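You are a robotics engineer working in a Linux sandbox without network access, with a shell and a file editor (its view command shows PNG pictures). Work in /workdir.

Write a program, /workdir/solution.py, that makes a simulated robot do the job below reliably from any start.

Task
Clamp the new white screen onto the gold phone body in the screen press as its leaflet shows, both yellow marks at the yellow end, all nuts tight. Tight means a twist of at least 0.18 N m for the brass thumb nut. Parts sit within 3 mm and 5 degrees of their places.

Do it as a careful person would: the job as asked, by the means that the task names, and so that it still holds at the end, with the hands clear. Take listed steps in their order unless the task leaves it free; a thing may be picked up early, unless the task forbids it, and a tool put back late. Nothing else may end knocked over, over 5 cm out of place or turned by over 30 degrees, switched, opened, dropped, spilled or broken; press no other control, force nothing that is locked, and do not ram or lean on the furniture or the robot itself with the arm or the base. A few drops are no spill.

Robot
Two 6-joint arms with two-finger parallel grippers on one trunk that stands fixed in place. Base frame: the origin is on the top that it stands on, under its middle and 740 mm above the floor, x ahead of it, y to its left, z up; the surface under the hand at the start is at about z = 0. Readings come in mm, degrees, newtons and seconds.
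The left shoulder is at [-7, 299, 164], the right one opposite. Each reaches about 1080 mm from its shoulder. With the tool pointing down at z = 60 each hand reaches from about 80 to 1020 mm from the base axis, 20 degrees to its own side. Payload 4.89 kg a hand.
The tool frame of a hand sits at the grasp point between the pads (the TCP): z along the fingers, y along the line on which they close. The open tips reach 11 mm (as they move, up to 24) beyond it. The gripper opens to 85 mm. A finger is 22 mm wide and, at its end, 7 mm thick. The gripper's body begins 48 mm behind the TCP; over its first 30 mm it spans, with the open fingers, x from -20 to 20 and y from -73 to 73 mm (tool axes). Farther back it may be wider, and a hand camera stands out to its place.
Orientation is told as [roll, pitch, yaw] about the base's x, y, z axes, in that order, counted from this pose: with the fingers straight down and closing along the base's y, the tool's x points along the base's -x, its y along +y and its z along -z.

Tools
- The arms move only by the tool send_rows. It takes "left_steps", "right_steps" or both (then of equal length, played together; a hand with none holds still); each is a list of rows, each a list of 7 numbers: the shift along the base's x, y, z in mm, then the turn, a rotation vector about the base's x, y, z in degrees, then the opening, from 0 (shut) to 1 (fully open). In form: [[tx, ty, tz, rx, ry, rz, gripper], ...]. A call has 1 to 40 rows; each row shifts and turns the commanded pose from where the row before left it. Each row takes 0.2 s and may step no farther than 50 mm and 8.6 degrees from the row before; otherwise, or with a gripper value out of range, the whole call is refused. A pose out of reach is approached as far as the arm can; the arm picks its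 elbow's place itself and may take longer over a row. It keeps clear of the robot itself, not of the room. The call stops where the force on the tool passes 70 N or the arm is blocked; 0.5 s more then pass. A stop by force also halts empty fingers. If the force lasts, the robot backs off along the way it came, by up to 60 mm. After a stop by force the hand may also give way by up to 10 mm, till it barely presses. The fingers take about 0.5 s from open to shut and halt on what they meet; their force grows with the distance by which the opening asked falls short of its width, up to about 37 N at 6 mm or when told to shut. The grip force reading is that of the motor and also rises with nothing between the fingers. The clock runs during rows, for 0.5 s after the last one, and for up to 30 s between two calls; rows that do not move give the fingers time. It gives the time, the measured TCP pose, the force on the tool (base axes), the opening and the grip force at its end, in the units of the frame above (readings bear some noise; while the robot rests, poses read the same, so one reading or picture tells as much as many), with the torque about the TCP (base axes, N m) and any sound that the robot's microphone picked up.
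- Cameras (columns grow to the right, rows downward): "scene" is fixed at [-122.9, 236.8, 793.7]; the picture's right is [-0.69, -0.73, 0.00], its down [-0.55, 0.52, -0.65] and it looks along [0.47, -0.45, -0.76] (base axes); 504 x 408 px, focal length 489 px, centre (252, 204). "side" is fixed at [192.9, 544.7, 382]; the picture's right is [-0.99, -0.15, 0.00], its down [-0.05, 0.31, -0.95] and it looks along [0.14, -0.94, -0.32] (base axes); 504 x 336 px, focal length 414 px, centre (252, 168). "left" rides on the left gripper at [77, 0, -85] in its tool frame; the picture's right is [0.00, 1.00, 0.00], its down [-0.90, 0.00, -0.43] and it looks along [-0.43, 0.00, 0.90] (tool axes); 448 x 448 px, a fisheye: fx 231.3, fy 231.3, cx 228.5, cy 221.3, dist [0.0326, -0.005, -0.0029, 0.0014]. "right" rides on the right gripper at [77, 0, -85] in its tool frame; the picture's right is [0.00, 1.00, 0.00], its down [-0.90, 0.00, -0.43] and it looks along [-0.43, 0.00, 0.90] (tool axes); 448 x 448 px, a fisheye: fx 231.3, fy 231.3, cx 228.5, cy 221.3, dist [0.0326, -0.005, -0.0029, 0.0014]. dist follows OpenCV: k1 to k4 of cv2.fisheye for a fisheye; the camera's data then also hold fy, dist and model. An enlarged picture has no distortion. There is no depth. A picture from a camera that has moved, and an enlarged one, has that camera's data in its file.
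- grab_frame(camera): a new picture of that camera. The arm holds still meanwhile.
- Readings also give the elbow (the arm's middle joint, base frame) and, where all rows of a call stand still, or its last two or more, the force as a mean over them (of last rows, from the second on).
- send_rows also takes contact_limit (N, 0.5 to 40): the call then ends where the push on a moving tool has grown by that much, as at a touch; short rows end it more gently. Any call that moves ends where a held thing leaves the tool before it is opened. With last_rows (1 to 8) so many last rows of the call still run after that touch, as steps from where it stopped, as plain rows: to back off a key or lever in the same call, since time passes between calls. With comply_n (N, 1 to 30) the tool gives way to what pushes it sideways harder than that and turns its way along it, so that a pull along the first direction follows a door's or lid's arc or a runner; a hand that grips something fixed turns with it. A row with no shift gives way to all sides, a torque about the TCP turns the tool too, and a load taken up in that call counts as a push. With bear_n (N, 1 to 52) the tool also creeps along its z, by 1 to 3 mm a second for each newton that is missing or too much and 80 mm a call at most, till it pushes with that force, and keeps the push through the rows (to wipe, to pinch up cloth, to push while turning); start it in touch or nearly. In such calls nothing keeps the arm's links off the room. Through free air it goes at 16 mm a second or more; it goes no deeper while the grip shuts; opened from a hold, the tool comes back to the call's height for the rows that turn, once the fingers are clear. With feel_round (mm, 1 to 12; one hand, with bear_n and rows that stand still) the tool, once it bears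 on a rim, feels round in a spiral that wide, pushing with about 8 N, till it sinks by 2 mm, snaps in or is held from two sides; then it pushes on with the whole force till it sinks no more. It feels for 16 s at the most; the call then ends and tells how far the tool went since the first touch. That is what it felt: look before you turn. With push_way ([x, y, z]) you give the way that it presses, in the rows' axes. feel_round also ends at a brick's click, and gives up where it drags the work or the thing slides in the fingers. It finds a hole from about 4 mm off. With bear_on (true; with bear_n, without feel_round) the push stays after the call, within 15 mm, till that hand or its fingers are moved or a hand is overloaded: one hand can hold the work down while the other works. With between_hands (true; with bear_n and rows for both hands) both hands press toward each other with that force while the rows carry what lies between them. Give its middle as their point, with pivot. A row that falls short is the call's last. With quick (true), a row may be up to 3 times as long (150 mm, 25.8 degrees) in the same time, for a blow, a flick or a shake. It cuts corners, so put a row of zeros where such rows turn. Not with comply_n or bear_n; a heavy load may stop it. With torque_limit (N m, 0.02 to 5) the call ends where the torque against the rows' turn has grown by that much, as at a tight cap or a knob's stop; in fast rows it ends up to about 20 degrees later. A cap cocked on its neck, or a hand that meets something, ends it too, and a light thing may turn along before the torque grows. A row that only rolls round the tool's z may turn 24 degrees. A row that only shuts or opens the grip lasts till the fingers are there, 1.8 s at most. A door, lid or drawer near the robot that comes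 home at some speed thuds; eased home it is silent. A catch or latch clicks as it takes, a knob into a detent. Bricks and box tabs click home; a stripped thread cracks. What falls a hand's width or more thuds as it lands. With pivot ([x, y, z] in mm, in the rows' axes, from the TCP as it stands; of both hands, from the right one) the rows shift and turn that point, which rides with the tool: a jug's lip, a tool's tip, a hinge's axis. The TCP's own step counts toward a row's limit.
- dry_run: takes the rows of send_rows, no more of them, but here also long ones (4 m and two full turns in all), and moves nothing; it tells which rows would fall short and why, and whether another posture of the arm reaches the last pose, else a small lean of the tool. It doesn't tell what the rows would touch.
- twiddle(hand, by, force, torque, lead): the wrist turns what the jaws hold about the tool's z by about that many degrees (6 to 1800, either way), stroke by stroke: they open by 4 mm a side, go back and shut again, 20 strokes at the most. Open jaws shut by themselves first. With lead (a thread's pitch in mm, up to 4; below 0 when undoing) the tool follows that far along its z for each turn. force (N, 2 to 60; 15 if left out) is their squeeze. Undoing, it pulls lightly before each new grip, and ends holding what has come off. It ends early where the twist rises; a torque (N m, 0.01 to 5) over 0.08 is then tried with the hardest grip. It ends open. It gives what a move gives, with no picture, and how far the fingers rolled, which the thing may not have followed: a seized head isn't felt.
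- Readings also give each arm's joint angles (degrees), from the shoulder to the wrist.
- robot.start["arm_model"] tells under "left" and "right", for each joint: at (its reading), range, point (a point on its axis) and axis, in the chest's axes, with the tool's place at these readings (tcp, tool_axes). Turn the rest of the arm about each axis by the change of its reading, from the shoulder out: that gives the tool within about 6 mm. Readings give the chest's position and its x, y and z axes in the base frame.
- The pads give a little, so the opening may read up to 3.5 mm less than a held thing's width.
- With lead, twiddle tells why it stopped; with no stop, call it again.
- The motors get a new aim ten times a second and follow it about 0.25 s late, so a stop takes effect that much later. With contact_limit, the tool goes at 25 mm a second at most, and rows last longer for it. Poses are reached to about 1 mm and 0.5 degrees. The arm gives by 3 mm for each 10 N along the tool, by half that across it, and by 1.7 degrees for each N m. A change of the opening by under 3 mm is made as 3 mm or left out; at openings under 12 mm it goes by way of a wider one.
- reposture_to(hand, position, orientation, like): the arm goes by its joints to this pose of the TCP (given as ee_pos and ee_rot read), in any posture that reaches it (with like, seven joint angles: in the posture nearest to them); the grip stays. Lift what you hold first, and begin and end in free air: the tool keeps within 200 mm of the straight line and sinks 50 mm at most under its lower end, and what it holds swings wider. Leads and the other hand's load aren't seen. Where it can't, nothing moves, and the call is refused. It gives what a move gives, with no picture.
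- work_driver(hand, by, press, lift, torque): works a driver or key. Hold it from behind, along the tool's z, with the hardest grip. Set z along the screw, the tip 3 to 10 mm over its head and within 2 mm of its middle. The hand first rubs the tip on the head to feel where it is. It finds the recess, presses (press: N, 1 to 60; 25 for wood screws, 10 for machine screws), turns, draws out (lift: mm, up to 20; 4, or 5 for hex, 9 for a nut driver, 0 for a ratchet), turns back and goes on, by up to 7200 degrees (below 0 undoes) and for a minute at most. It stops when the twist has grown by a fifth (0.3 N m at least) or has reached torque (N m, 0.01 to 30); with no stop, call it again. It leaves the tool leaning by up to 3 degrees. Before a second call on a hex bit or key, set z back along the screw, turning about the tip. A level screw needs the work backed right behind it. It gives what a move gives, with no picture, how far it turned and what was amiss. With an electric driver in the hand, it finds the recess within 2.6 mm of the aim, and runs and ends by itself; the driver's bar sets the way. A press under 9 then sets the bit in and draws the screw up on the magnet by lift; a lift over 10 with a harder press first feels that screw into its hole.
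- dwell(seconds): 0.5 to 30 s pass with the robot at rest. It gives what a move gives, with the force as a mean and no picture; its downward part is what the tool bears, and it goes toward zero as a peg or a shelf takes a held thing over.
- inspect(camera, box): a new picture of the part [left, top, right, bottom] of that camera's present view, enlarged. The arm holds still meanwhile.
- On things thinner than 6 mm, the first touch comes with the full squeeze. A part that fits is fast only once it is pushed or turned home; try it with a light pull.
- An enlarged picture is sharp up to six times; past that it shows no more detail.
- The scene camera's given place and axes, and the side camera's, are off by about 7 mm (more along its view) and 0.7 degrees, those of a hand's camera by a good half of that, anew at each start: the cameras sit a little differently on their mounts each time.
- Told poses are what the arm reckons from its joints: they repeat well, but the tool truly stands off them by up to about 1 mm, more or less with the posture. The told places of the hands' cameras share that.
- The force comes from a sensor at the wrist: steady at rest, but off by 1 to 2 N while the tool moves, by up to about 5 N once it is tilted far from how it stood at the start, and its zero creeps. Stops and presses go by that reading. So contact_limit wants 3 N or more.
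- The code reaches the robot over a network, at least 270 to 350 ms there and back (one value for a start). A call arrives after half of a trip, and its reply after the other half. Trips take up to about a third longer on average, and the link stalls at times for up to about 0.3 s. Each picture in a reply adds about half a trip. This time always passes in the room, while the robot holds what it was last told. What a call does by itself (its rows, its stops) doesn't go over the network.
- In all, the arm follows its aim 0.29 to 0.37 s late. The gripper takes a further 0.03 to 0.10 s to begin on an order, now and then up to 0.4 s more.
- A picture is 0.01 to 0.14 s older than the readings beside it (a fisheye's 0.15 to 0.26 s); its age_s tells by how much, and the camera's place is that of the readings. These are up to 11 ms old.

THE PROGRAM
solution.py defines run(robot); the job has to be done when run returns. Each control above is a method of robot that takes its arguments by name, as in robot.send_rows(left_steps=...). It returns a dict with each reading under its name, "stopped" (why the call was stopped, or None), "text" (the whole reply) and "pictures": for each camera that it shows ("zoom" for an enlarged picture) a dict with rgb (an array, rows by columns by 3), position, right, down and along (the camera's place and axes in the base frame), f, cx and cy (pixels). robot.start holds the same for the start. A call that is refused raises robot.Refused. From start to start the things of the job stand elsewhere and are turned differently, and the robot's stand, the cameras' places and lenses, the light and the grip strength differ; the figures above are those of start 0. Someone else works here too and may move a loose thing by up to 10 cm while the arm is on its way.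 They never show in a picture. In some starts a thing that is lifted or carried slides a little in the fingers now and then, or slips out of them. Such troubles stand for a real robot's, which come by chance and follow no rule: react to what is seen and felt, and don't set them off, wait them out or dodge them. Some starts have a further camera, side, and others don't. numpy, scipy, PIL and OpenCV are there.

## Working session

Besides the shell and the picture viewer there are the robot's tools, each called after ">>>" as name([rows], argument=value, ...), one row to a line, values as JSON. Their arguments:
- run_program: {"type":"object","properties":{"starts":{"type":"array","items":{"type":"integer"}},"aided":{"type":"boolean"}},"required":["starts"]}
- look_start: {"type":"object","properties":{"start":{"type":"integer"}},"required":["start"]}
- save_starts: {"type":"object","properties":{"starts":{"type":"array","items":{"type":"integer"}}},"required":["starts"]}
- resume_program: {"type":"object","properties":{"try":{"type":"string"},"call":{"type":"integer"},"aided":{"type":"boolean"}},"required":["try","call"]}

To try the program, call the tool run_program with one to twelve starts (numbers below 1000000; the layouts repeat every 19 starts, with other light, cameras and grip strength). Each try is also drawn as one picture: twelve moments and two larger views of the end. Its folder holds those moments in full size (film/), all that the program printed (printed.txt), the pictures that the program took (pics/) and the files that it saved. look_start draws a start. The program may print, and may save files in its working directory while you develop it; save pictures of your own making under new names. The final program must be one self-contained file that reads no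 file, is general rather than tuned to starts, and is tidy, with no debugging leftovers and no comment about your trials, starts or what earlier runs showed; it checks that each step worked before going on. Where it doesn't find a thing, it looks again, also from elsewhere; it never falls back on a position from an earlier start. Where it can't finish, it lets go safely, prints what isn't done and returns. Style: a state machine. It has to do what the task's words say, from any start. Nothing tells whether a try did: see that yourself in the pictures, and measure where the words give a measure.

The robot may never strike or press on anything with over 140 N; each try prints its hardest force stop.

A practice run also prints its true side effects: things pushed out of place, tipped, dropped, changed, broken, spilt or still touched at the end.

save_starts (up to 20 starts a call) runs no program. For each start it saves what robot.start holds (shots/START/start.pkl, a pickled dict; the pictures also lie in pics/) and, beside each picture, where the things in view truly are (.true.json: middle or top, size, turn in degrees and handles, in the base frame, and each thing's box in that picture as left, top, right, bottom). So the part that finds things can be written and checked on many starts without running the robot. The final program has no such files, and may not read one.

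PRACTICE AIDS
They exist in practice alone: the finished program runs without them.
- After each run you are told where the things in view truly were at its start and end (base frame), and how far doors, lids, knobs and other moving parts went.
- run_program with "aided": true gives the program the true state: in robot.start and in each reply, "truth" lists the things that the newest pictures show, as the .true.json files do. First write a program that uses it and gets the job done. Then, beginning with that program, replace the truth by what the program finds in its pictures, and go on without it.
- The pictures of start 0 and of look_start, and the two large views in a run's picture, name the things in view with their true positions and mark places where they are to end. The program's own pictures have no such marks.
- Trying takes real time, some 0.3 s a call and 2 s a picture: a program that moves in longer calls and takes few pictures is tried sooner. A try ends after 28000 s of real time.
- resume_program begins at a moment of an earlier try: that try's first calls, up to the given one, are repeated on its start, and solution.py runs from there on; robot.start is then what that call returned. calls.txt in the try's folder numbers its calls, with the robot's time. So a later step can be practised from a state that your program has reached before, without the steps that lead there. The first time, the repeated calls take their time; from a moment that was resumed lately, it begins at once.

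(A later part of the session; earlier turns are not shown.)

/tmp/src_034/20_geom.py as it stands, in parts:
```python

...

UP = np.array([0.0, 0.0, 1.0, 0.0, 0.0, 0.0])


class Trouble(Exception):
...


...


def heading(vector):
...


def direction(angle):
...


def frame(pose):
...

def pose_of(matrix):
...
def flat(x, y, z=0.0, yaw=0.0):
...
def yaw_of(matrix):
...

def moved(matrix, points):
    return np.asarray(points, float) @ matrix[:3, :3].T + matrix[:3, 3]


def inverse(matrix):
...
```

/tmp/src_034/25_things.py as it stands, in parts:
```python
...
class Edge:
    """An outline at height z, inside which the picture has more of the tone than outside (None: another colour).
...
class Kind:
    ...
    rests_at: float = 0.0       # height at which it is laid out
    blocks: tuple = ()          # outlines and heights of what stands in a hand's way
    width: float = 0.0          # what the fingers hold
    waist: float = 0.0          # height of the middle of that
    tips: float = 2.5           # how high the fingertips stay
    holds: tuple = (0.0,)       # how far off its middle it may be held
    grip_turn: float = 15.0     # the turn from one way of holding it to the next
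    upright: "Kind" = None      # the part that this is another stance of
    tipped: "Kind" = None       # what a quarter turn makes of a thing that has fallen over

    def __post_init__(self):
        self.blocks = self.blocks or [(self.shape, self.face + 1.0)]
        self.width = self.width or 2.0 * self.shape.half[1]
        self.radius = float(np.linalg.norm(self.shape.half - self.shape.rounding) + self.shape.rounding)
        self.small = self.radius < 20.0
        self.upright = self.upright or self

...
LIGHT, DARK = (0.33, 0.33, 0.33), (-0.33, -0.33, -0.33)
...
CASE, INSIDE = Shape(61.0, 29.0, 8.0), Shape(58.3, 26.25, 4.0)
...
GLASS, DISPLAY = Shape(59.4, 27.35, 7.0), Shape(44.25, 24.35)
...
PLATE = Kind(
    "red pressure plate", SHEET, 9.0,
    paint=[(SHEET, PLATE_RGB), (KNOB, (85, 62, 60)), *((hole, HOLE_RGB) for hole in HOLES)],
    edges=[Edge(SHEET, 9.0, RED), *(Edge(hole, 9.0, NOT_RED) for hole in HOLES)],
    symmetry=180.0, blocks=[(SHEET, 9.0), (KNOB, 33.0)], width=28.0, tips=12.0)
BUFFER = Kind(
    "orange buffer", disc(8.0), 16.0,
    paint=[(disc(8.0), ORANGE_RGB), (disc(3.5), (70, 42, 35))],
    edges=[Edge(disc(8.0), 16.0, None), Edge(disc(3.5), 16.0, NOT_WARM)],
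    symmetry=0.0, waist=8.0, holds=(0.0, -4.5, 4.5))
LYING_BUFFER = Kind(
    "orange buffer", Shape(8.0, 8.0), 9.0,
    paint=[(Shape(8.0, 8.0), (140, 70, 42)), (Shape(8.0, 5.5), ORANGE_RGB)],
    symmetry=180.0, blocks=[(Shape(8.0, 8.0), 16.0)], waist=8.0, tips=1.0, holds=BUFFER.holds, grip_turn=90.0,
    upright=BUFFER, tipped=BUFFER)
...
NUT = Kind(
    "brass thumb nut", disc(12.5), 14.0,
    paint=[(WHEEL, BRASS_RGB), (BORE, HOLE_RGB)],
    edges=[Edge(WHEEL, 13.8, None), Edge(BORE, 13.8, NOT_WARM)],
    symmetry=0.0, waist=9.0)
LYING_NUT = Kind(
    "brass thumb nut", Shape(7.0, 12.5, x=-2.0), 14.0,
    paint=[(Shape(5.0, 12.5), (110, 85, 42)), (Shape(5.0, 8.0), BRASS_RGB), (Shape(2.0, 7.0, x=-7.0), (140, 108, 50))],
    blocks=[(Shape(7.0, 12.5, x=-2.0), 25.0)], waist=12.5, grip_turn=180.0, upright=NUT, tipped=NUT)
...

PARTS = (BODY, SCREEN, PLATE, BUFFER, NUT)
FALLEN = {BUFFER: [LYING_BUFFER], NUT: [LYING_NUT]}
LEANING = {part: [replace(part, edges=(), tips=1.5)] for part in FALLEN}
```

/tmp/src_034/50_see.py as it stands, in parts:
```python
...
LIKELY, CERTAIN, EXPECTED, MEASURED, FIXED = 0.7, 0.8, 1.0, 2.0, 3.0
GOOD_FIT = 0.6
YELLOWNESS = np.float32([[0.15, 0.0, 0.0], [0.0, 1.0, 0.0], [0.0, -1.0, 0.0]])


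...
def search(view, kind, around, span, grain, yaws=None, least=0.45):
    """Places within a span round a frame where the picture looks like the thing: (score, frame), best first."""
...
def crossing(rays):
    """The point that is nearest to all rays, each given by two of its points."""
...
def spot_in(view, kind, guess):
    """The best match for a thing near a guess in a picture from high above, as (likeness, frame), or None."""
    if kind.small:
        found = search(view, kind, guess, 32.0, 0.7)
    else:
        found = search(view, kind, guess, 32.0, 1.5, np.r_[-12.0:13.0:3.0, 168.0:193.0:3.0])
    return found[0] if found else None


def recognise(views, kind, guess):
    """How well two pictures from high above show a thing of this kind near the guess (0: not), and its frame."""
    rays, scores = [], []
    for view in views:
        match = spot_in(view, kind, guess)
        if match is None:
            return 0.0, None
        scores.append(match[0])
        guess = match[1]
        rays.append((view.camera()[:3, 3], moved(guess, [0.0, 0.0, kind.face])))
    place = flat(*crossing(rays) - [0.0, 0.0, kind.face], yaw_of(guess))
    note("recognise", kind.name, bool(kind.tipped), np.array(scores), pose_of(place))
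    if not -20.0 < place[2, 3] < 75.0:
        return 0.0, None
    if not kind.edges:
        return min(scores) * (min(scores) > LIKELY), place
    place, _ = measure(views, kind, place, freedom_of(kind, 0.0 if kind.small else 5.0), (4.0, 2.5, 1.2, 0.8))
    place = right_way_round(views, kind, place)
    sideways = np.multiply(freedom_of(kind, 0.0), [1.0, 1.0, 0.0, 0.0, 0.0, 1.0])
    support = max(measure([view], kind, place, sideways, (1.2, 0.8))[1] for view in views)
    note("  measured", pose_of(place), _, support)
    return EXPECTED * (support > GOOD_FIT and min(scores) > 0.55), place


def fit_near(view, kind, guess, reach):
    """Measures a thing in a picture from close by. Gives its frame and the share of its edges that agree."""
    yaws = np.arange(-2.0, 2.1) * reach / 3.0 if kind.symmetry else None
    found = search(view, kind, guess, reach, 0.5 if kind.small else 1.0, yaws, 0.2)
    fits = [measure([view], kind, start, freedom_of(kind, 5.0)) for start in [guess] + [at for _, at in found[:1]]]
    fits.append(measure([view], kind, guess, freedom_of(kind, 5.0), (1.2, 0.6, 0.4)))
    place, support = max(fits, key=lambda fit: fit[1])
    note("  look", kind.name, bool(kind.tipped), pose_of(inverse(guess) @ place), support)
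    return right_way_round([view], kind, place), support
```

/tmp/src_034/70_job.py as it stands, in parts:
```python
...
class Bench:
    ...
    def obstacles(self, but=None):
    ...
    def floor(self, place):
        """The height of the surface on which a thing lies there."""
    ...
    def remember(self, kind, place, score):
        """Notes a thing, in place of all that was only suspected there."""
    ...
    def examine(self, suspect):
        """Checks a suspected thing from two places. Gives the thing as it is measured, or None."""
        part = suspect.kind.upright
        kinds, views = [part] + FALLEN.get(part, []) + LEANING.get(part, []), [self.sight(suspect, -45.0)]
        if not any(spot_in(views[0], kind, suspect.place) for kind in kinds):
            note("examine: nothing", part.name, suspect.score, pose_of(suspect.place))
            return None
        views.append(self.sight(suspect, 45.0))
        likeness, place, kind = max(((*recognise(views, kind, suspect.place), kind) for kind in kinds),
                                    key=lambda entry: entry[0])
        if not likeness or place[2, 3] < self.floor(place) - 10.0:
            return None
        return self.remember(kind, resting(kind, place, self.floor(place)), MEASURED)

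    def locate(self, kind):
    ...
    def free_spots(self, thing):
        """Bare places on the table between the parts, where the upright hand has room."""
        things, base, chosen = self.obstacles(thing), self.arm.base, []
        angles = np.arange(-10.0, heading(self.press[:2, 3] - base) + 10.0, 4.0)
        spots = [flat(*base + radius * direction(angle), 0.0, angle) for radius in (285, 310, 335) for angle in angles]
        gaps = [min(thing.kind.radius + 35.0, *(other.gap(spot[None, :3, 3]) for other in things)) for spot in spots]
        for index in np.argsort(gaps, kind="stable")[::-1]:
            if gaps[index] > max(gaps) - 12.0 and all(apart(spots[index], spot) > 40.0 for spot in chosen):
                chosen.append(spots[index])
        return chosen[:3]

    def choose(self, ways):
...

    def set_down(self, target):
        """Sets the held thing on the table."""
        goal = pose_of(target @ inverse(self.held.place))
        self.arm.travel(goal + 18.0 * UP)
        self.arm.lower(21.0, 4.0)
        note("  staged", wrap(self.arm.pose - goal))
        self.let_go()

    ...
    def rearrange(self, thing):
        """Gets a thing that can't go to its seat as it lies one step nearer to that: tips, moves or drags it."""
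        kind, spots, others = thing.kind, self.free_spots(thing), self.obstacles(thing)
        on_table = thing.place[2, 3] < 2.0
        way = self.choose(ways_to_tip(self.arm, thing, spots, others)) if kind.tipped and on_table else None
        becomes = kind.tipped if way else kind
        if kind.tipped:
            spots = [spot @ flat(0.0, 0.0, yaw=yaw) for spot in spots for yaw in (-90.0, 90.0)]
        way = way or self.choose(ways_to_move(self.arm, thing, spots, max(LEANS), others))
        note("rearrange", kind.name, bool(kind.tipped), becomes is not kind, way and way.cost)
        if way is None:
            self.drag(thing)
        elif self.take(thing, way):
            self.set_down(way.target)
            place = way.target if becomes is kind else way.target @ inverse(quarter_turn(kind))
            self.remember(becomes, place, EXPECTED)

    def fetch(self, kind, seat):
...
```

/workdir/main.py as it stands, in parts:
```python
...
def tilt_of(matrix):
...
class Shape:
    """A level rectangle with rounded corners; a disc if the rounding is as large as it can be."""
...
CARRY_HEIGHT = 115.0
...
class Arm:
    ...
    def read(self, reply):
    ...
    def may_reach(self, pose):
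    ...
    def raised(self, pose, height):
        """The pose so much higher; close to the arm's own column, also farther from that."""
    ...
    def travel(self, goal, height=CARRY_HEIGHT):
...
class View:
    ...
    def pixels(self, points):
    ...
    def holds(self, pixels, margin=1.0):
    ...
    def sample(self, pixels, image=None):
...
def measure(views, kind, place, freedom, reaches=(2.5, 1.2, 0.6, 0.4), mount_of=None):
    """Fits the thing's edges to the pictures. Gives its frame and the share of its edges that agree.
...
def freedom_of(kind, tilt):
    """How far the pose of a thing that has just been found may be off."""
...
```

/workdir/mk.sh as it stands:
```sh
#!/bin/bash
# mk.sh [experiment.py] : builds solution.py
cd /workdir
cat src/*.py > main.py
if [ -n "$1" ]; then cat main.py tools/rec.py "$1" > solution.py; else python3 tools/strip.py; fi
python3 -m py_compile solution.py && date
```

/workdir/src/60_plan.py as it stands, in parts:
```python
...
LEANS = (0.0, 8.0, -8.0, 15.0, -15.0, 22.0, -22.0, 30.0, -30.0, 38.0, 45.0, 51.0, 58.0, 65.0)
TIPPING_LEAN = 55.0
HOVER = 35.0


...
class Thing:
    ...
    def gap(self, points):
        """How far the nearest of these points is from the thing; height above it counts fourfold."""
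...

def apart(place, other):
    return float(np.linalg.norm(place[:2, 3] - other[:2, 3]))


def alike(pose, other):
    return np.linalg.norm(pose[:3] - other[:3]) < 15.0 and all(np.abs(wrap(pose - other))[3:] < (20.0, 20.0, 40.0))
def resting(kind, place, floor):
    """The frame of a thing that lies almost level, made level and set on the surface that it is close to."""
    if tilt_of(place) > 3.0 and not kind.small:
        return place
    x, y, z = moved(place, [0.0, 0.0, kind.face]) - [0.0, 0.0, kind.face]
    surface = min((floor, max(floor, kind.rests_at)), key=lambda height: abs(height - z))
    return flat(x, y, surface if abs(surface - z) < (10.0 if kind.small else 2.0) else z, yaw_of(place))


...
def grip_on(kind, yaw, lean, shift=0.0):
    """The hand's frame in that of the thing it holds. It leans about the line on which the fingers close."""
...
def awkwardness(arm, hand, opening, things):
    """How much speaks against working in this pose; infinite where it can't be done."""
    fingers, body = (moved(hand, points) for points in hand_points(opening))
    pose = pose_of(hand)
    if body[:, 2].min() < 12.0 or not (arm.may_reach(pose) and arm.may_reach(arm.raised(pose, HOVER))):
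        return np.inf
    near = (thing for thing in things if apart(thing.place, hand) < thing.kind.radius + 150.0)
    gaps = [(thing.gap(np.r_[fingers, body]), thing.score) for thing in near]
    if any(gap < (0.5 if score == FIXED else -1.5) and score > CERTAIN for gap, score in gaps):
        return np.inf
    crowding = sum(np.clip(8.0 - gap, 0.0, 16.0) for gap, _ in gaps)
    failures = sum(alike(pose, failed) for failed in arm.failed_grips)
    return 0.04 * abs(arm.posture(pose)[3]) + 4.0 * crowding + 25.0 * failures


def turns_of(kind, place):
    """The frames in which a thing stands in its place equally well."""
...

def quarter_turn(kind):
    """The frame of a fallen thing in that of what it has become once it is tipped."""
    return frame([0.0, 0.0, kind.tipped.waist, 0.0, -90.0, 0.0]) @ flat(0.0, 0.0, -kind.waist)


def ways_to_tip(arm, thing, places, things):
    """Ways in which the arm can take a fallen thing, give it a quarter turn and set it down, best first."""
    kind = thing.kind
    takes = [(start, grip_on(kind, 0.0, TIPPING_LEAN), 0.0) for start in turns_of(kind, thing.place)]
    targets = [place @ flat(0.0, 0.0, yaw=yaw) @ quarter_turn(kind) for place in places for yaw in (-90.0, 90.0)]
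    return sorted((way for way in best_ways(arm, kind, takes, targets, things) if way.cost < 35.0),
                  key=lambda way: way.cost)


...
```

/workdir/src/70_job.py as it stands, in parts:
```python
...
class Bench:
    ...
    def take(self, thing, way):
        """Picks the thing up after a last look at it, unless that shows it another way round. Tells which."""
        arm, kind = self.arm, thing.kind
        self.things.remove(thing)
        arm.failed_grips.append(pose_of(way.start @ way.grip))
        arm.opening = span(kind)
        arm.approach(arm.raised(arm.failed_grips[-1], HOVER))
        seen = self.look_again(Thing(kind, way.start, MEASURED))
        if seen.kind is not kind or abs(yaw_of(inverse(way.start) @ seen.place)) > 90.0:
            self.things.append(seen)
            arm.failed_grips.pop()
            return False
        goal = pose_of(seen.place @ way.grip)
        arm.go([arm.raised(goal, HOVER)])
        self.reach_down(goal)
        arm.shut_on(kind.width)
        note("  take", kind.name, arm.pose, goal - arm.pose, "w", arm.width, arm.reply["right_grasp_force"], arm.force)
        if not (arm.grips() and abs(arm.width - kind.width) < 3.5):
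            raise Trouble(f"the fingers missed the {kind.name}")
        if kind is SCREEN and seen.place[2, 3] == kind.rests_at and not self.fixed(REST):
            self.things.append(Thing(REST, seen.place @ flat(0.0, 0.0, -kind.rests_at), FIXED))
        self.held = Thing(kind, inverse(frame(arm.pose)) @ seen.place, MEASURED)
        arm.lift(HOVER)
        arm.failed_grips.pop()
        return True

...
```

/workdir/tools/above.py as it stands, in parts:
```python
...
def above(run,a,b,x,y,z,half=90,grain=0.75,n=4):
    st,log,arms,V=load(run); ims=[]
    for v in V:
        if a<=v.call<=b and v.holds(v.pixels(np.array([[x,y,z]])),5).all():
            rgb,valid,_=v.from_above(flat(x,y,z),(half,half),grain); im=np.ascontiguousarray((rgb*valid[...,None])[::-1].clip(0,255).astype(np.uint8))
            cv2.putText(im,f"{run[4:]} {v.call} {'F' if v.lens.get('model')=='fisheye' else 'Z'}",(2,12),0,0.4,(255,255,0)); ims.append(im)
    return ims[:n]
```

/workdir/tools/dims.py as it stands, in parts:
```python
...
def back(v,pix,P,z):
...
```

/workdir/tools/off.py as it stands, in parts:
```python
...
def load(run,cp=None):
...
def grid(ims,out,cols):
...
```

```bash
cd /workdir && cat > /tmp/a.py <<'EOF'
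exec(open('/workdir/tools/off.py').read())
ims=[]
for run,lo,n in (('038_start5',431,2),('038_start5',614,2),('038_start10',205,2),('038_start12',140,0)):
    st,log,arms,V=load(run)
    Z=[v for v in V if v.call>lo and v.lens.get('model')!='fisheye' and v.hand[2,3]>250]
    if run=='038_start10': Z=Z[:4]
    else: Z=Z[:n]
    for v in Z:
        i=cv2.resize(v.rgb,(375,375)); cv2.putText(i,f'{run[4:]} {v.call}',(4,14),0,0.5,(255,255,0)); ims.append(i)
grid(ims,'/tmp/m.png',4)
EOF
python3 /tmp/a.py
```

```text
(no output)
```

View /tmp/m.png

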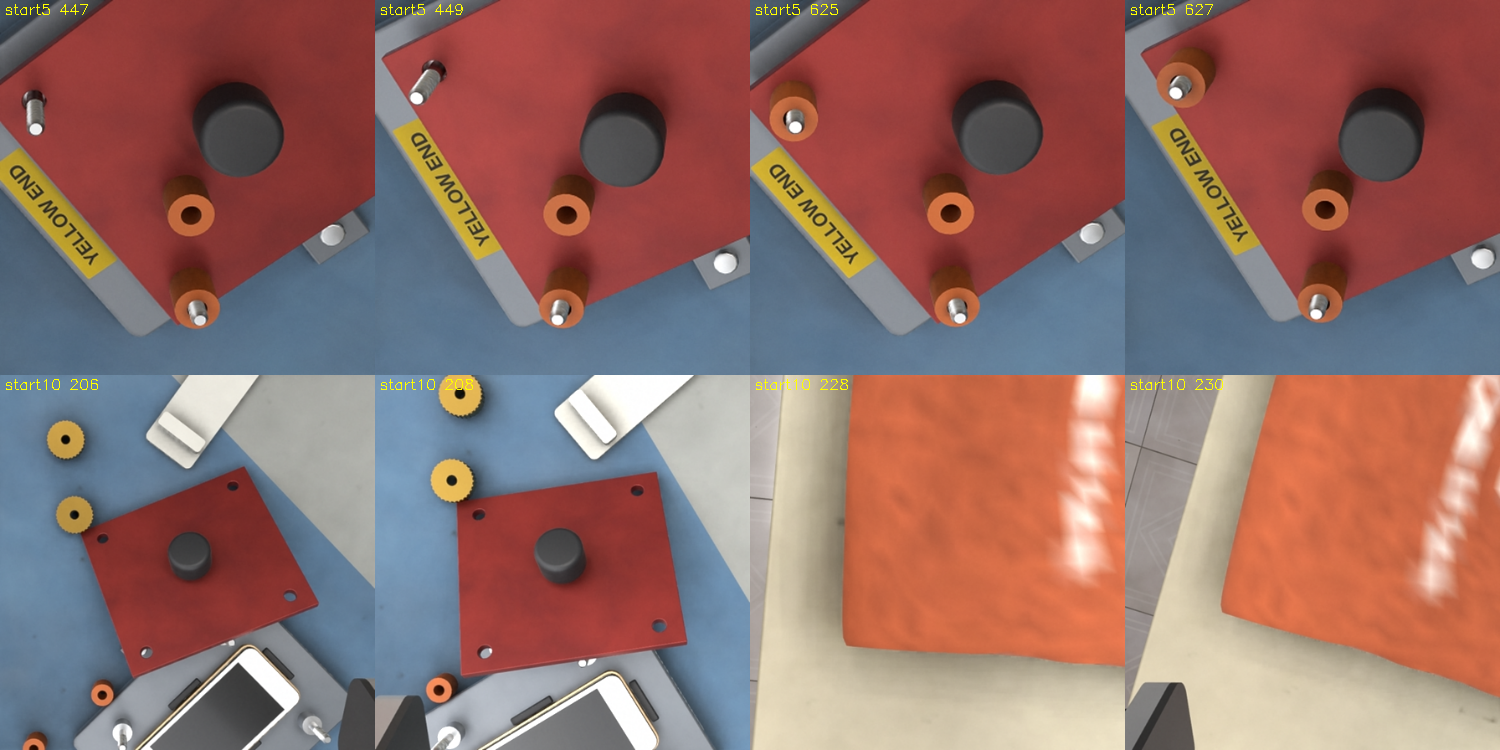

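```bash
cd /workdir && python3 - <<'EOF'
def sub(p,a,b):
    s=open(p).read(); assert s.count(a)==1,(p,a,s.count(a)); open(p,'w').write(s.replace(a,b))
T,S,P,J='src/25_things.py','src/50_see.py','src/60_plan.py','src/70_job.py'
sub(T,'''    tipped: "Kind" = None       # what a quarter turn makes of a thing that has fallen over''','''    tipped: "Kind" = None       # what tipping makes of a thing that has fallen over''')
sub(T,'''PARTS = (BODY, SCREEN, PLATE, BUFFER, NUT)
FALLEN = {BUFFER: [LYING_BUFFER], NUT: [LYING_NUT]}
LEANING = {part: [replace(part, edges=(), tips=1.5)] for part in FALLEN}
''','''FLIPPED_BODY = replace(
    BODY, paint=[(CASE, (205, 180, 140))], edges=[Edge(CASE, 6.5, None, 1.0)], symmetry=180.0, tipped=BODY)

FLIPPED_SCREEN = replace(
    SCREEN, paint=[(GLASS, (72, 72, 75))], edges=[Edge(GLASS, 3.0, DARK)], glossy=None, symmetry=180.0, rests_at=0.0,
    tipped=SCREEN)

PARTS = (BODY, SCREEN, PLATE, BUFFER, NUT)
FALLEN = {BODY: [FLIPPED_BODY], SCREEN: [FLIPPED_SCREEN], BUFFER: [LYING_BUFFER], NUT: [LYING_NUT]}
LEANING = {part: [replace(part, edges=(), tips=1.5)] for part in (BUFFER, NUT)}
''')
sub(S,'''    return found[0] if found else None
''','''    return max(found, key=lambda match: match[0] - apart(match[1], guess) / 200.0, default=None)
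''')
sub(S,'''    place = flat(*crossing(rays) - [0.0, 0.0, kind.face], yaw_of(guess))
''','''    place = flat(*crossing(rays) - rays[-1][1]) @ guess
''')
sub(S,'''def fit_near(''','''def stances(kind, place):
    """The frames in which a thing may lie there: flat and, if it is large, propped up on any side."""
    yield place
    for angle in () if kind.small else range(0, 360, 45):
        roll, pitch = PROP * direction(angle)
        rise = np.abs(np.sin(np.radians([pitch, roll]))) @ kind.shape.half
        yield flat(*place[:2, 3], rise, yaw_of(place)) @ frame([0.0, 0.0, 0.0, roll, pitch, 0.0])


def fit_near(''')
sub(S,'GOOD_FIT = 0.6\n','GOOD_FIT = 0.6\nPROP = 22.0\n')
sub(P,'''def apart(place, other):
    return float(np.linalg.norm(place[:2, 3] - other[:2, 3]))


''','')
sub('src/20_geom.py','''def moved(''','''def apart(place, other):
    return float(np.linalg.norm(place[:2, 3] - other[:2, 3]))


def moved(''')
sub(P,'TIPPING_LEAN = 55.0\n','TIPPING_LEAN = 55.0\nTOPPLING_TURN = 118.0\n')
sub(P,'''    if body[:, 2].min() < 12.0 or not (arm.may_reach(pose) and arm.may_reach(arm.raised(pose, HOVER))):
        return np.inf
''','''    if fingers[:, 2].min() < -2.5 or body[:, 2].min() < 12.0:
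        return np.inf
    if not (arm.may_reach(pose) and arm.may_reach(arm.raised(pose, HOVER))):
        return np.inf
''')
sub(P,'''def quarter_turn(kind):
    """The frame of a fallen thing in that of what it has become once it is tipped."""
    return frame([0.0, 0.0, kind.tipped.waist, 0.0, -90.0, 0.0]) @ flat(0.0, 0.0, -kind.waist)
''','''def tipping(kind):
    """The frame in which a fallen thing is let go, in that of what it then becomes.

    A small thing gets a quarter turn; a flat one is stood on its end and leans over onto its back.
    """
    if kind.small:
        return frame([0.0, 0.0, kind.tipped.waist, 0.0, -90.0, 0.0]) @ flat(0.0, 0.0, -kind.waist)
    end = kind.shape.half[0]
    return frame([end, 0.0, 0.0, 0.0, -TOPPLING_TURN, 0.0]) @ flat(end, 0.0, -kind.face)
''')
sub(P,'''    """Ways in which the arm can take a fallen thing, give it a quarter turn and set it down, best first."""
    kind = thing.kind
    takes = [(start, grip_on(kind, 0.0, TIPPING_LEAN), 0.0) for start in turns_of(kind, thing.place)]
    targets = [place @ flat(0.0, 0.0, yaw=yaw) @ quarter_turn(kind) for place in places for yaw in (-90.0, 90.0)]
''','''    """Ways in which the arm can take a fallen thing, tip it and set it down, best first."""
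    kind = thing.kind
    grip = grip_on(kind, 0.0, TIPPING_LEAN, max(0.0, kind.shape.half[0] - 20.0))
    takes = [(start, grip, 0.0) for start in turns_of(kind, thing.place)]
    targets = [place @ flat(0.0, 0.0, yaw=yaw) @ tipping(kind) for place in places for yaw in (0.0, 180.0)]
''')
sub(J,'''        likeness, place, kind = max(((*recognise(views, kind, suspect.place), kind) for kind in kinds),
                                    key=lambda entry: entry[0])
        if not likeness or place[2, 3] < self.floor(place) - 10.0:
            return None
        return self.remember(kind, resting(kind, place, self.floor(place)), MEASURED)
''','''        for guess in stances(part, suspect.place):
            likeness, place, kind = max(((*recognise(views, kind, guess), kind) for kind in kinds),
                                        key=lambda entry: entry[0])
            if likeness and (place[2, 3] > self.floor(place) - 10.0 or not part.small):
                return self.remember(kind, resting(kind, place, self.floor(place)), MEASURED)
        return None
''')
sub(J,'''        things, base, chosen = self.obstacles(thing), self.arm.base, []
        angles = np.arange(-10.0, heading(self.press[:2, 3] - base) + 10.0, 4.0)
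        spots = [flat(*base + radius * direction(angle), 0.0, angle) for radius in (285, 310, 335) for angle in angles]
        gaps = [min(thing.kind.radius + 35.0, *(other.gap(spot[None, :3, 3]) for other in things)) for spot in spots]
''','''        things, base, chosen = self.obstacles(thing), self.arm.base, []
        angles = np.arange(-10.0, heading(self.press[:2, 3] - base) + 10.0, 4.0)
        spots = [flat(*base + radius * direction(angle), 0.0, angle + (90.0 if thing.kind.tipped else 0.0))
                 for radius in (285, 310, 335) for angle in angles]
        grid = np.linspace(-1.0, 1.0, 1 if thing.kind.small else 11)
        footprint = [(*thing.kind.shape.half * share, 0.0) for share in itertools.product(grid, grid)]
        gaps = [min(45.0, *(other.gap(moved(spot, footprint)) for other in things)) for spot in spots]
''')
sub(J,'''    def set_down(self, target):
        """Sets the held thing on the table."""
        goal = pose_of(target @ inverse(self.held.place))
        self.arm.travel(goal + 18.0 * UP)
''','''    def set_down(self, target, height=CARRY_HEIGHT):
        """Sets the held thing on the table."""
        goal = pose_of(target @ inverse(self.held.place))
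        self.arm.travel(goal + 18.0 * UP, height)
''')
sub(J,'''        becomes = kind.tipped if way else kind
        if kind.tipped:
            spots = [spot @ flat(0.0, 0.0, yaw=yaw) for spot in spots for yaw in (-90.0, 90.0)]
''','''        becomes = kind.tipped if way else kind
''')
sub(J,'''            self.set_down(way.target)
            place = way.target if becomes is kind else way.target @ inverse(quarter_turn(kind))
            self.remember(becomes, place, EXPECTED)
''','''            tips = becomes is not kind
            self.set_down(way.target, CARRY_HEIGHT + tips * 1.4 * kind.radius)
            self.remember(becomes, way.target @ inverse(tipping(kind)) if tips else way.target, EXPECTED)
''')
EOF
grep -n "linspace(-1.0, 1.0, 1 if" src/70_job.py; python3 -c "
import numpy as np; print(np.linspace(-1,1,1))"
```

```text
217:        grid = np.linspace(-1.0, 1.0, 1 if thing.kind.small else 11)
[-1.]
```

```bash
cd /workdir && python3 - <<'EOF'
def sub(p,a,b):
    s=open(p).read(); assert s.count(a)==1,(p,a,s.count(a)); open(p,'w').write(s.replace(a,b))
T,S,P,J='src/25_things.py','src/50_see.py','src/60_plan.py','src/70_job.py'
sub(J,'''        grid = np.linspace(-1.0, 1.0, 1 if thing.kind.small else 11)
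''','''        grid = np.linspace(-1.0, 1.0, 9)
''')
sub(J,'gaps = [min(45.0,','gaps = [min(35.0,')
sub(J,'''        return chosen[:3]
''','''        return [spot @ flat(0.0, 0.0, yaw=yaw) for spot in chosen[:3] for yaw in (0.0, 180.0)]
''')
sub(P,'''    targets = [place @ flat(0.0, 0.0, yaw=yaw) @ tipping(kind) for place in places for yaw in (0.0, 180.0)]
''','''    targets = [place @ tipping(kind) for place in places]
''')
EOF
./mk.sh tools/full.py; cat > /tmp/a.py <<'EOF'
exec(open('/workdir/tools/off.py').read())
st,log,arms,V=load('038_start10')
Z=[v for v in V if v.call in (206,208)]
for g in stances(PLATE,flat(289,-134,0,159)):
    print('guess',pose_of(g)); print(recognise(Z,PLATE,g)[0])
print([t for t in Z[0].truth if 'plate' in t['name']])
for run,calls in (('038_start5',(447,449)),('038_start5',(625,627))):
    st,log,arms,V=load(run)
    Z=[v for v in V if v.call in calls]
    for k in (BUFFER,LYING_BUFFER,LEANING[BUFFER][0]): print(recognise(Z,k,flat(336,22,32.4,40))[0])
for run in ('038_start12','038_start14'):
    st,log,arms,V=load(run)
    F=[v for v in V if v.call>135 and v.lens.get('model')=='fisheye'][:9]
    for v in F:
        c=v.hand[:2,3]; r=c-arms['right'].base; ar=flat(*c-70*r/np.linalg.norm(r),0,heading(r))
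        print(run,v.call,[(round(s,2),p[:2,3].round().tolist(),round(yaw_of(p))) for s,p in search(v,FLIPPED_SCREEN,ar,300,3.5)[:4]])
EOF
python3 /tmp/a.py | cut -c1-220
```

```text
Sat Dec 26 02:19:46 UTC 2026
guess [ 289. -134.    0.    0.    0.  159.]
recognise red pressure plate False [0.67, 0.6] [289.92, -131.72, -15.22, 0.0, 0.0, 159.0]
  measured [290.54, -133.36, -8.19, 9.5, 1.72, 156.7] 0.37 0.41
0.0
guess [ 289.   -134.     21.69   22.     -0.    159.  ]
recognise red pressure plate False [0.55, 0.6] [289.2, -133.62, 5.69, 22.0, -0.0, 159.0]
  measured [290.56, -133.36, -8.23, 9.49, 1.71, 156.7] 0.38 0.41
0.0
guess [ 289.   -134.     32.67   15.56   15.56  159.  ]
recognise red pressure plate False [0.56, 0.5] [290.5, -135.57, 15.24, 13.86, 17.08, 152.95]
  measured [291.16, -133.87, -5.73, 10.39, 3.58, 156.38] 0.33 0.38
0.0
guess [ 289.   -134.     23.94    0.     22.    159.  ]
recognise red pressure plate False [0.5, 0.5] [292.14, -137.51, 12.25, -3.62, 21.72, 149.31]
  measured [290.85, -140.2, 29.7, 1.51, 32.16, 148.87] 0.31 0.38
0.0
guess [ 289.   -134.     32.67  -15.56   15.56  159.  ]
recognise red pressure plate False [0.55, 0.57] [288.7, -135.25, 16.3, -17.75, 12.97, 150.1]
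  measured [289.38, -133.37, 26.31, -28.65, -0.07, 157.03] 0.84 0.95
1.0
guess [ 289.   -134.     21.69  -22.      0.    159.  ]
recognise red pressure plate False [0.74, 0.69] [289.34, -133.31, 20.31, -21.97, -1.12, 156.22]
  measured [289.38, -133.37, 26.31, -28.65, -0.07, 157.03] 0.84 0.95
1.0
guess [ 289.   -134.     32.67  -15.56  -15.56  159.  ]
recognise red pressure plate False [0.59, 0.49] [290.92, -134.75, 32.72, -13.86, -17.08, 152.95]
  measured [293.88, -132.73, 21.04, -7.67, -10.3, 151.84] 0.18 0.28
0.0
guess [ 289.   -134.     23.94    0.    -22.    159.  ]
recognise red pressure plate False [0.54, 0.45] [284.54, -134.38, 16.47, -1.21, -21.97, 162.24]
  measured [284.12, -135.66, 22.69, 1.8, -25.13, 163.07] 0.28 0.36
0.0
guess [ 289.   -134.     32.67   15.56  -15.56  159.  ]
recognise red pressure plate False [0.56, 0.51] [287.32, -132.71, 10.35, 16.34, -14.73, 156.01]
  measured [290.48, -133.37, -7.87, 9.61, 1.76, 156.69] 0.37 0.41
0.0
[{'name': 'red pressure plate', 'centre': [287.0, -141.0, 40.0], 'size': [116.0, 128.0, 33.0], 'yaw': 67.0, 'tilt': 30, 'foot_top_z': [-3.0, 83.0]}]
recognise orange buffer False [0.64, 0.64] [337.3, 25.87, 23.08, 0.0, 0.0, 40.0]
  measured [337.23, 25.37, 31.57, 0.0, 0.0, 40.0] 1.0 1.0
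1.0
recognise orange buffer True [0.77, 0.76] [337.5, 25.75, 29.85, 0.0, 0.0, -130.0]
0.7563806176185608
recognise orange buffer False [0.64, 0.64] [337.3, 25.87, 23.08, 0.0, 0.0, 40.0]
0.0
recognise orange buffer False [0.65, 0.65] [337.24, 25.96, 24.43, 0.0, 0.0, 40.0]
  measured [337.19, 25.38, 30.59, 0.0, 0.0, 40.0] 1.0 1.0
1.0
recognise orange buffer True [0.78, 0.76] [336.96, 25.3, 29.81, 0.0, 0.0, -130.0]
0.7619367837905884
recognise orange buffer False [0.65, 0.65] [337.24, 25.96, 24.43, 0.0, 0.0, 40.0]
0.0
038_start12 139 [(0.61, [328.0, -172.0], -178)]
038_start12 141 [(0.75, [328.0, -171.0], -174), (0.47, [365.0, 134.0], 72)]
038_start12 143 [(0.57, [329.0, -172.0], 5)]
038_start12 145 [(0.49, [654.0, -647.0], -10), (0.47, [132.0, -838.0], 2), (0.46, [248.0, -803.0], 98), (0.45, [275.0, -766.0], 2)]
038_start12 147 [(0.49, [283.0, -757.0], 1), (0.47, [250.0, -629.0], 91), (0.46, [355.0, -588.0], 1), (0.46, [282.0, -664.0], 1)]
038_start12 149 [(0.48, [719.0, -383.0], 15)]
038_start12 151 [(0.67, [329.0, -171.0], -179)]
038_start12 153 [(0.74, [328.0, -171.0], -176), (0.45, [216.0, 217.0], 88)]
038_start12 155 [(0.65, [326.0, -173.0], -178), (0.46, [-91.0, -374.0], 146)]
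038_start14 136 [(0.56, [708.0, -542.0], 93), (0.49, [238.0, -757.0], 93), (0.46, [156.0, -710.0], 87)]
038_start14 138 [(0.54, [308.0, -99.0], -179)]
038_start14 140 [(0.65, [314.0, -100.0], 178), (0.45, [211.0, 209.0], 94)]
038_start14 142 [(0.51, [-84.0, -383.0], 146), (0.51, [312.0, -98.0], -178)]
038_start14 144 [(0.56, [310.0, -96.0], -175)]
038_start14 146 [(0.52, [588.0, -259.0], 25), (0.45, [163.0, -707.0], 91)]
038_start14 148 [(0.49, [150.0, -297.0], 27), (0.47, [136.0, -787.0], 3), (0.46, [279.0, -713.0], 3), (0.46, [361.0, -784.0], 3)]
038_start14 150 [(0.51, [204.0, -383.0], -13), (0.49, [293.0, -706.0], 5), (0.47, [265.0, -743.0], -85), (0.46, [288.0, -615.0], 5)]
038_start14 152 [(0.46, [130.0, -785.0], 2)]
```

```bash
cd /workdir && cat > /tmp/a.py <<'EOF'
exec(open('/workdir/tools/off.py').read())
for run,P in (('038_start12',flat(329,-172,0,6)),('038_start14',flat(311,-100,10,0))):
    st,log,arms,V=load(run)
    for v in [v for v in V if v.call>135 and v.lens.get('model')=='fisheye'][:7]:
        px=v.pixels(moved(P,np.array([[(x,y,3) for x in(-30,0,30) for y in(-10,0,10)]]))); m=v.pixels(moved(P,np.array([[(x,-45,0) for x in(10,20,30)]])))
        if v.holds(px).all(): print(run,v.call,np.median(v.sample(px)[0],0),np.median(v.sample(m)[0],0))
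EOF
python3 /tmp/a.py | cut -c1-220
```

```text
038_start12 139 [88.19 89.06 91.52] [ 97.46 124.19 150.88]
038_start12 141 [88.65 87.84 89.  ] [106.24 135.78 163.62]
038_start12 143 [73.79 73.44 75.52] [100.87 128.5  155.87]
038_start12 145 [68.17 68.19 69.52] [101.02 129.07 156.43]
038_start12 149 [65.08 66.24 67.67] [101.32 128.69 157.12]
038_start12 151 [81.83 80.19 81.44] [101.83 130.41 156.8 ]
038_start14 136 [39.64 40.14 40.36] [63.44 80.87 95.03]
038_start14 138 [44.82 45.48 44.87] [ 74.97  96.09 111.14]
038_start14 140 [56.33 57.38 56.62] [ 75.67  96.71 111.69]
038_start14 142 [54.38 56.5  55.04] [ 67.24  87.54 100.24]
038_start14 144 [46.29 47.   46.41] [ 71.74  92.69 106.75]
038_start14 146 [43.79 44.76 44.21] [ 72.67  92.95 106.68]
038_start14 148 [48.56 49.12 48.78] [67.14 86.23 98.9 ]
```

```bash
cd /workdir && sed -i 's/(GLASS, (72, 72, 75))/(GLASS, (72, 67, 65))/' src/25_things.py && (cat tools/resume.py; echo "STATES=1") > /tmp/res.py && ./mk.sh /tmp/res.py
```

```text
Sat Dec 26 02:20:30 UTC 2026
```

>>> resume_program(try="038_start12", call=131, aided=true)

```text
start 12: the program ran to its end; ended at 4628 s after 2159 calls; force stops 4, the hardest at 70 N; side effects: none; picture: runs/039_start12/film.png
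truly, at the start (base frame, mm): gold phone body middle [198.0, -87.0, 4.0], turned -141.0 degrees; new white screen middle [176.0, -255.0, 15.0], turned -53.0 degrees; red pressure plate middle [205.0, -444.0, 17.0], turned -105.0 degrees; orange buffer middle [347.0, -463.0, 8.0], turned -11.0 degrees; orange buffer middle [451.0, -344.0, 8.0], turned 112.0 degrees; orange buffer middle [476.0, -415.0, 8.0], turned -18.0 degrees; orange buffer middle [294.0, -211.0, 8.0], turned -10.0 degrees; brass thumb nut middle [303.0, -335.0, 7.0], turned -108.0 degrees; brass thumb nut middle [336.0, -418.0, 7.0], turned -89.0 degrees; brass thumb nut middle [377.0, -297.0, 7.0], turned -168.0 degrees; brass thumb nut middle [415.0, -413.0, 7.0], turned -113.0 degrees; screen press leaflet middle [610.0, -186.0, 133.0], turned -89.0 degrees; folded orange t-shirt middle [270.0, -712.0, 29.0], turned -89.0 degrees; screen rest middle [176.0, -255.0, 7.0], turned -53.0 degrees; rear housing middle [356.0, 220.0, 14.0], turned -90.0 degrees; folded orange t-shirt middle [277.0, -709.0, 9.0], turned -91.0 degrees
truly, at the end (base frame, mm): gold phone body middle [356.0, -39.0, 18.0], turned -90.0 degrees; new white screen middle [204.0, -146.0, 2.0], turned 63.0 degrees; red pressure plate middle [205.0, -444.0, 17.0], turned -105.0 degrees; orange buffer middle [347.0, -463.0, 8.0], turned -11.0 degrees; orange buffer middle [451.0, -344.0, 8.0], turned 112.0 degrees; orange buffer middle [476.0, -415.0, 8.0], turned -18.0 degrees; orange buffer middle [294.0, -212.0, 8.0], turned -11.0 degrees; brass thumb nut middle [303.0, -335.0, 7.0], turned -108.0 degrees; brass thumb nut middle [336.0, -418.0, 7.0], turned -89.0 degrees; brass thumb nut middle [377.0, -297.0, 7.0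], turned -168.0 degrees; brass thumb nut middle [415.0, -413.0, 7.0], turned -113.0 degrees; screen rest middle [176.0, -255.0, 7.0], turned -53.0 degrees; bar phone leaflet middle [620.0, 365.0, 133.0], turned -90.0 degrees; steel inner frame middle [416.0, 345.0, 4.0], turned -90.0 degrees; number keypad middle [416.0, 505.0, 3.0], turned -90.0 degrees; call key strip middle [346.0, 505.0, 3.0], turned -90.0 degrees
('lay_screen', '038_start12/cp_131.pkl')
rearrange new white screen True False 9.17
rearrange new white screen True False 9.18
rearrange new white screen True False 9.18
lay screen: the new white screen can't be taken as it lies
rearrange new white screen True False 9.21
rearrange new white screen True False 9.21
rearrange new white screen True False 9.19
rearrange new white screen True False 9.19
rearrange new white screen True False 9.19
rearrange new white screen True False 9.19
rearrange new white screen True False 9.22
rearrange new white screen True False 9.24
lay screen: the new white screen can't be taken as it lies
Not done: lay screen, and the steps after it.
```

```bash
cd /workdir && sed -n 1,42p runs/039_start12/notes.txt | grep -v " look .* 0\.[0-5]" | cut -c1-170; grep -n "lay screen" runs/039_start12/notes.txt | cut -c1-140 | head; cat > /tmp/a.py <<'EOF'
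exec(open('/workdir/tools/off.py').read())
st,log=pickle.load(open('/workdir/runs/039_start12/log.pkl','rb'))
print([(i+1,o['right_ee_pos'],o['right_ee_rot'],o['stopped'][:70]) for i,(n,k,o) in enumerate(log) if o.get('stopped') and 'changed by' not in o['stopped']][:6])
EOF
python3 /tmp/a.py
```

```text
== lay_screen call 0 t 264.3
  look new white screen False [0.5, -0.59, 2.73, -0.58, 2.42, -0.62] 0.6
seen buffer:0.91@451,-345 nut:0.91@415,-413 nut:0.91@378,-297 buffer:0.90@475,-414 buffer:0.90@347,-461 nut:0.88@337,-418 buffer:0.85@295,-210 nut:0.84@305,-338 plate:0.8
recognise new white screen True [0.71, 0.71] [328.75, -171.67, 0.0, 0.0, 0.0, -174.0]
  measured [328.69, -172.43, 4.34, -5.04, -0.48, -173.51] 0.73 0.97
rearrange new white screen True False 3.01
  take new white screen [329.3, -172.1, 20.8, 0.0, 0.0, 6.6] [-0.45, -0.42, -2.14, 0.0, 0.0, 0.17] w 55.1 30.0 [-2.3, -0.2, 6.9]
  staged [0.86, 0.6, 0.2, 0.0, 0.0, 0.17]
recognise new white screen True [0.76, 0.75] [207.56, -145.67, 0.0, 0.0, 0.0, 152.0]
  measured [206.8, -145.77, 5.33, -3.58, 2.42, 151.68] 0.93 1.0
rearrange new white screen True False 5.18
  take new white screen [203.3, -143.8, 20.6, 0.1, 0.0, -28.0] [0.04, -0.38, -1.94, -0.1, 0.0, -0.16] w 55.1 29.5 [-1.6, 2.0, 8.3]
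  staged [0.1, 0.61, 0.1, 0.0, 0.0, -0.16]
recognise new white screen True [0.76, 0.74] [208.93, -147.86, 8.02, 0.0, 0.0, 152.0]
  measured [208.83, -147.65, 4.92, -3.69, 2.42, 151.64] 0.93 1.0
rearrange new white screen True False 5.16
  take new white screen [205.7, -145.6, 20.8, 0.1, 0.0, -28.1] [-0.05, -0.16, -2.14, -0.1, 0.0, -0.06] w 55.1 32.5 [-1.1, -0.7, 7.8]
  staged [-0.09, 0.02, -0.1, 0.0, -0.1, 0.34]
recognise new white screen True [0.77, 0.75] [208.19, -147.69, -0.0, 0.0, 0.0, 152.0]
  measured [208.54, -148.03, 4.77, -2.97, 2.6, 152.18] 0.93 1.0
rearrange new white screen True False 5.15
  take new white screen [205.4, -145.9, 20.9, 0.1, 0.0, -27.4] [-0.36, -0.41, -2.24, -0.1, 0.0, -0.23] w 55.1 29.1 [-0.5, -0.4, 7.9]
  staged [-0.29, 0.18, -0.1, -0.1, 0.0, 0.37]
recognise new white screen True [0.76, 0.75] [209.51, -148.4, -0.0, 0.0, 0.0, 152.0]
  measured [208.93, -147.92, 4.26, -2.21, 2.75, 152.22] 0.93 1.0
rearrange new white screen True False 5.17
  take new white screen [205.7, -146.7, 20.8, 0.1, 0.0, -27.9] [0.33, 0.4, -2.14, -0.1, 0.0, 0.28] w 55.1 32.7 [-1.3, -0.4, 7.4]
  staged [-0.01, 0.18, 0.1, 0.3, 0.0, -0.12]
recognise new white screen True [0.76, 0.75] [207.83, -148.37, 0.21, 0.0, 0.0, 152.0]
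  measured [207.33, -148.33, 4.24, -1.81, 1.94, 151.59] 0.93 1.0
rearrange new white screen True False 5.15
  take new white screen [205.4, -147.1, 20.7, 0.1, 0.0, -28.7] [0.03, -0.04, -2.04, -0.1, 0.0, 0.31] w 55.1 29.8 [-1.2, -0.5, 6.9]
  staged [0.1, 0.35, 0.2, 0.0, 0.0, -0.39]
recognise new white screen True [0.76, 0.75] [206.86, -146.99, -0.0, 0.0, 0.0, 152.0]
54:lay screen: the new white screen can't be taken as it lies
108:lay screen: the new white screen can't be taken as it lies
162:lay screen: the new white screen can't be taken as it lies
216:lay screen: the new white screen can't be taken as it lies
270:lay screen: the new white screen can't be taken as it lies
324:lay screen: the new white screen can't be taken as it lies
365:lay screen: the fingers missed the new white screen
419:lay screen: the new white screen can't be taken as it lies
473:lay screen: the new white screen can't be taken as it lies
527:lay screen: the new white screen can't be taken as it lies
[(318, [205.7, -146.5, 21.0], [0.3, -0.2, -27.7], 'stopped in row 5 (right hand): the force on the tool passed its limit '), (1105, [206.2, -147.3, 21.4], [0.1, -0.1, -28.1], 'stopped in row 4 (right hand): the force on the tool passed its limit '), (1346, [206.9, -147.8, 24.2], [2.6, -2.9, -28.0], 'stopped in row 5 (right hand): the held thing left the tool; the comma'), (1782, [206.1, -145.2, 20.9], [0.1, 0.1, 152.2], 'stopped in row 5 (right hand): the force on the tool passed its limit '), (1877, [205.3, -145.7, 21.0], [0.0, 0.0, 152.4], 'stopped in row 5 (right hand): the force on the tool passed its limit ')]
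```

```bash
cd /workdir && cat > /tmp/a.py <<'EOF'
exec(open('/workdir/tools/off.py').read())
st,log,arms,V=load('039_start12')
Z=[v for v in V if v.lens.get('model')!='fisheye' and 14<v.call<80]
ims=[]
for v in Z[:4]:
    i=cv2.resize(v.rgb,(375,375)); cv2.putText(i,f'{v.call}',(4,14),0,0.5,(255,255,0)); ims.append(i)
grid(ims,'/tmp/m.png',4)
H=[v for v in Z if v.hand[2,3]>250]
for pair in (H[0:2],H[2:4]):
    t=[t for t in pair[0].truth if 'white screen' in t['name']][0]; P=flat(*t['centre'][:2],0,t['yaw']+90); print(t)
    for foot,z,g in ((None,3,0),(0.0,3,0),(0.0,3,0.3),(0.0,3,0.6),(None,3,0.6),(None,3,1.0)):
        K=replace(FLIPPED_SCREEN,edges=[Edge(Shape(59.4+g,27.35+g,7.0),z,DARK,foot)])
        p,s=measure(pair,K,P,freedom_of(K,5.0),(4.0,2.5,1.2,0.8)); print(foot,g,pose_of(inverse(P)@p),round(s,2))
EOF
python3 /tmp/a.py
```

```text
{'name': 'new white screen', 'centre': [329.0, -173.0, 2.0], 'size': [55.0, 119.0, 3.0], 'yaw': 97.0, 'tilt': 180, 'foot_top_z': [0.0, 3.0]}
None 0 [ 0.24 -0.6   4.34 -5.04 -0.48 -0.51] 0.73
0.0 0 [ 0.31 -0.69  4.14 -0.96 -0.92 -0.49] 0.86
0.0 0.3 [-0.08 -0.83  2.29  0.33 -0.22 -0.54] 0.96
0.0 0.6 [-0.19 -0.93  0.01 -0.97 -0.74 -0.43] 0.97
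None 0.6 [-0.18 -0.9   0.14 -0.18 -0.76 -0.45] 0.96
None 1.0 [-0.37 -1.07 -2.01  3.2  -1.18 -0.43] 0.96
{'name': 'new white screen', 'centre': [207.0, -146.0, 2.0], 'size': [55.0, 119.0, 3.0], 'yaw': 62.0, 'tilt': 180, 'foot_top_z': [0.0, 3.0]}
None 0 [ 0.28 -0.11  5.33 -3.58  2.42 -0.32] 0.93
0.0 0 [ 0.28 -0.11  5.33 -3.58  2.42 -0.32] 0.93
0.0 0.3 [ 0.47 -0.41  0.48 -2.35  0.1  -0.19] 1.0
0.0 0.6 [ 0.52 -0.53 -1.59  0.87  0.26 -0.19] 1.0
None 0.6 [ 0.52 -0.49 -1.47  0.98  0.27 -0.19] 1.0
None 1.0 [ 0.8  -0.54 -3.38  5.36  1.72 -0.28] 0.95
```

View /tmp/m.png

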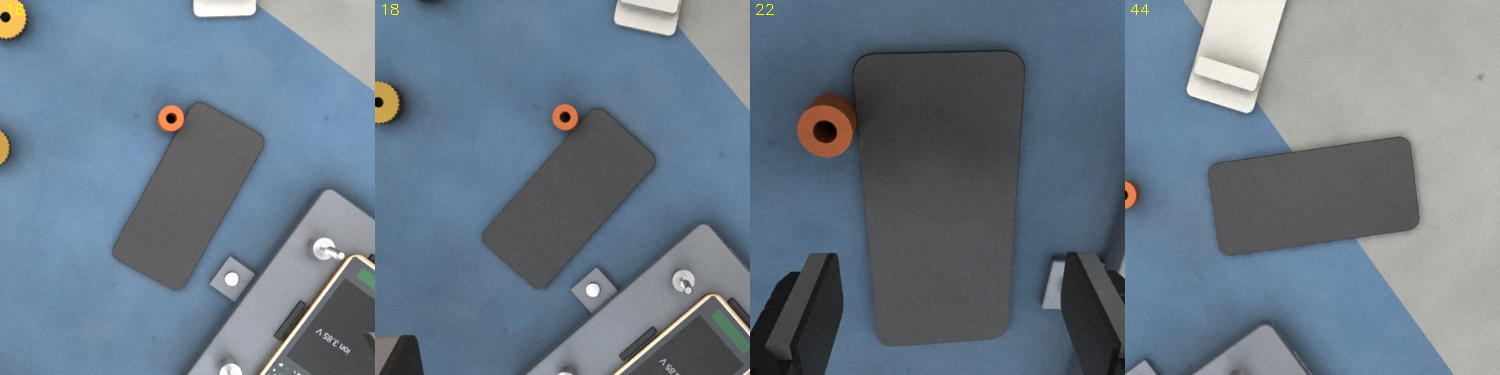

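```bash
cd /workdir && cat > /tmp/sub.py <<'EOF'
def sub(p,a,b):
    s=open(p).read(); assert s.count(a)==1,(p,a,s.count(a)); open(p,'w').write(s.replace(a,b))
T,A,S,P,J=('/workdir/src/'+n for n in ('25_things.py','30_arm.py','50_see.py','60_plan.py','70_job.py'))
EOF
python3 - <<'EOF'
exec(open('/tmp/sub.py').read())
sub(T,'''FLIPPED_SCREEN = replace(
    SCREEN, paint=[(GLASS, (72, 67, 65))], edges=[Edge(GLASS, 3.0, DARK)], glossy=None, symmetry=180.0, rests_at=0.0,
    tipped=SCREEN)
''','''BACK = Shape(59.85, 27.8, 7.0)
FLIPPED_SCREEN = replace(
    SCREEN, paint=[(BACK, (72, 67, 65))], edges=[Edge(BACK, 3.0, DARK, 0.0)], glossy=None, symmetry=180.0,
    rests_at=0.0, tipped=SCREEN)
''')
sub(P,'if tilt_of(place) > 3.0 and not kind.small','if tilt_of(place) > 3.5 and not kind.small')
sub(P,'(10.0 if kind.small else 2.0)','(10.0 if kind.small else 3.5)')
sub(J,'''        goal = pose_of(seen.place @ way.grip)
''','''        goal = pose_of(seen.place @ way.grip) + max(0.0, 0.2 - kind.tips - seen.place[2, 3]) * UP
''')
EOF
./mk.sh /tmp/res.py
```

```text
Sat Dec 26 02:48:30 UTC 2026
```

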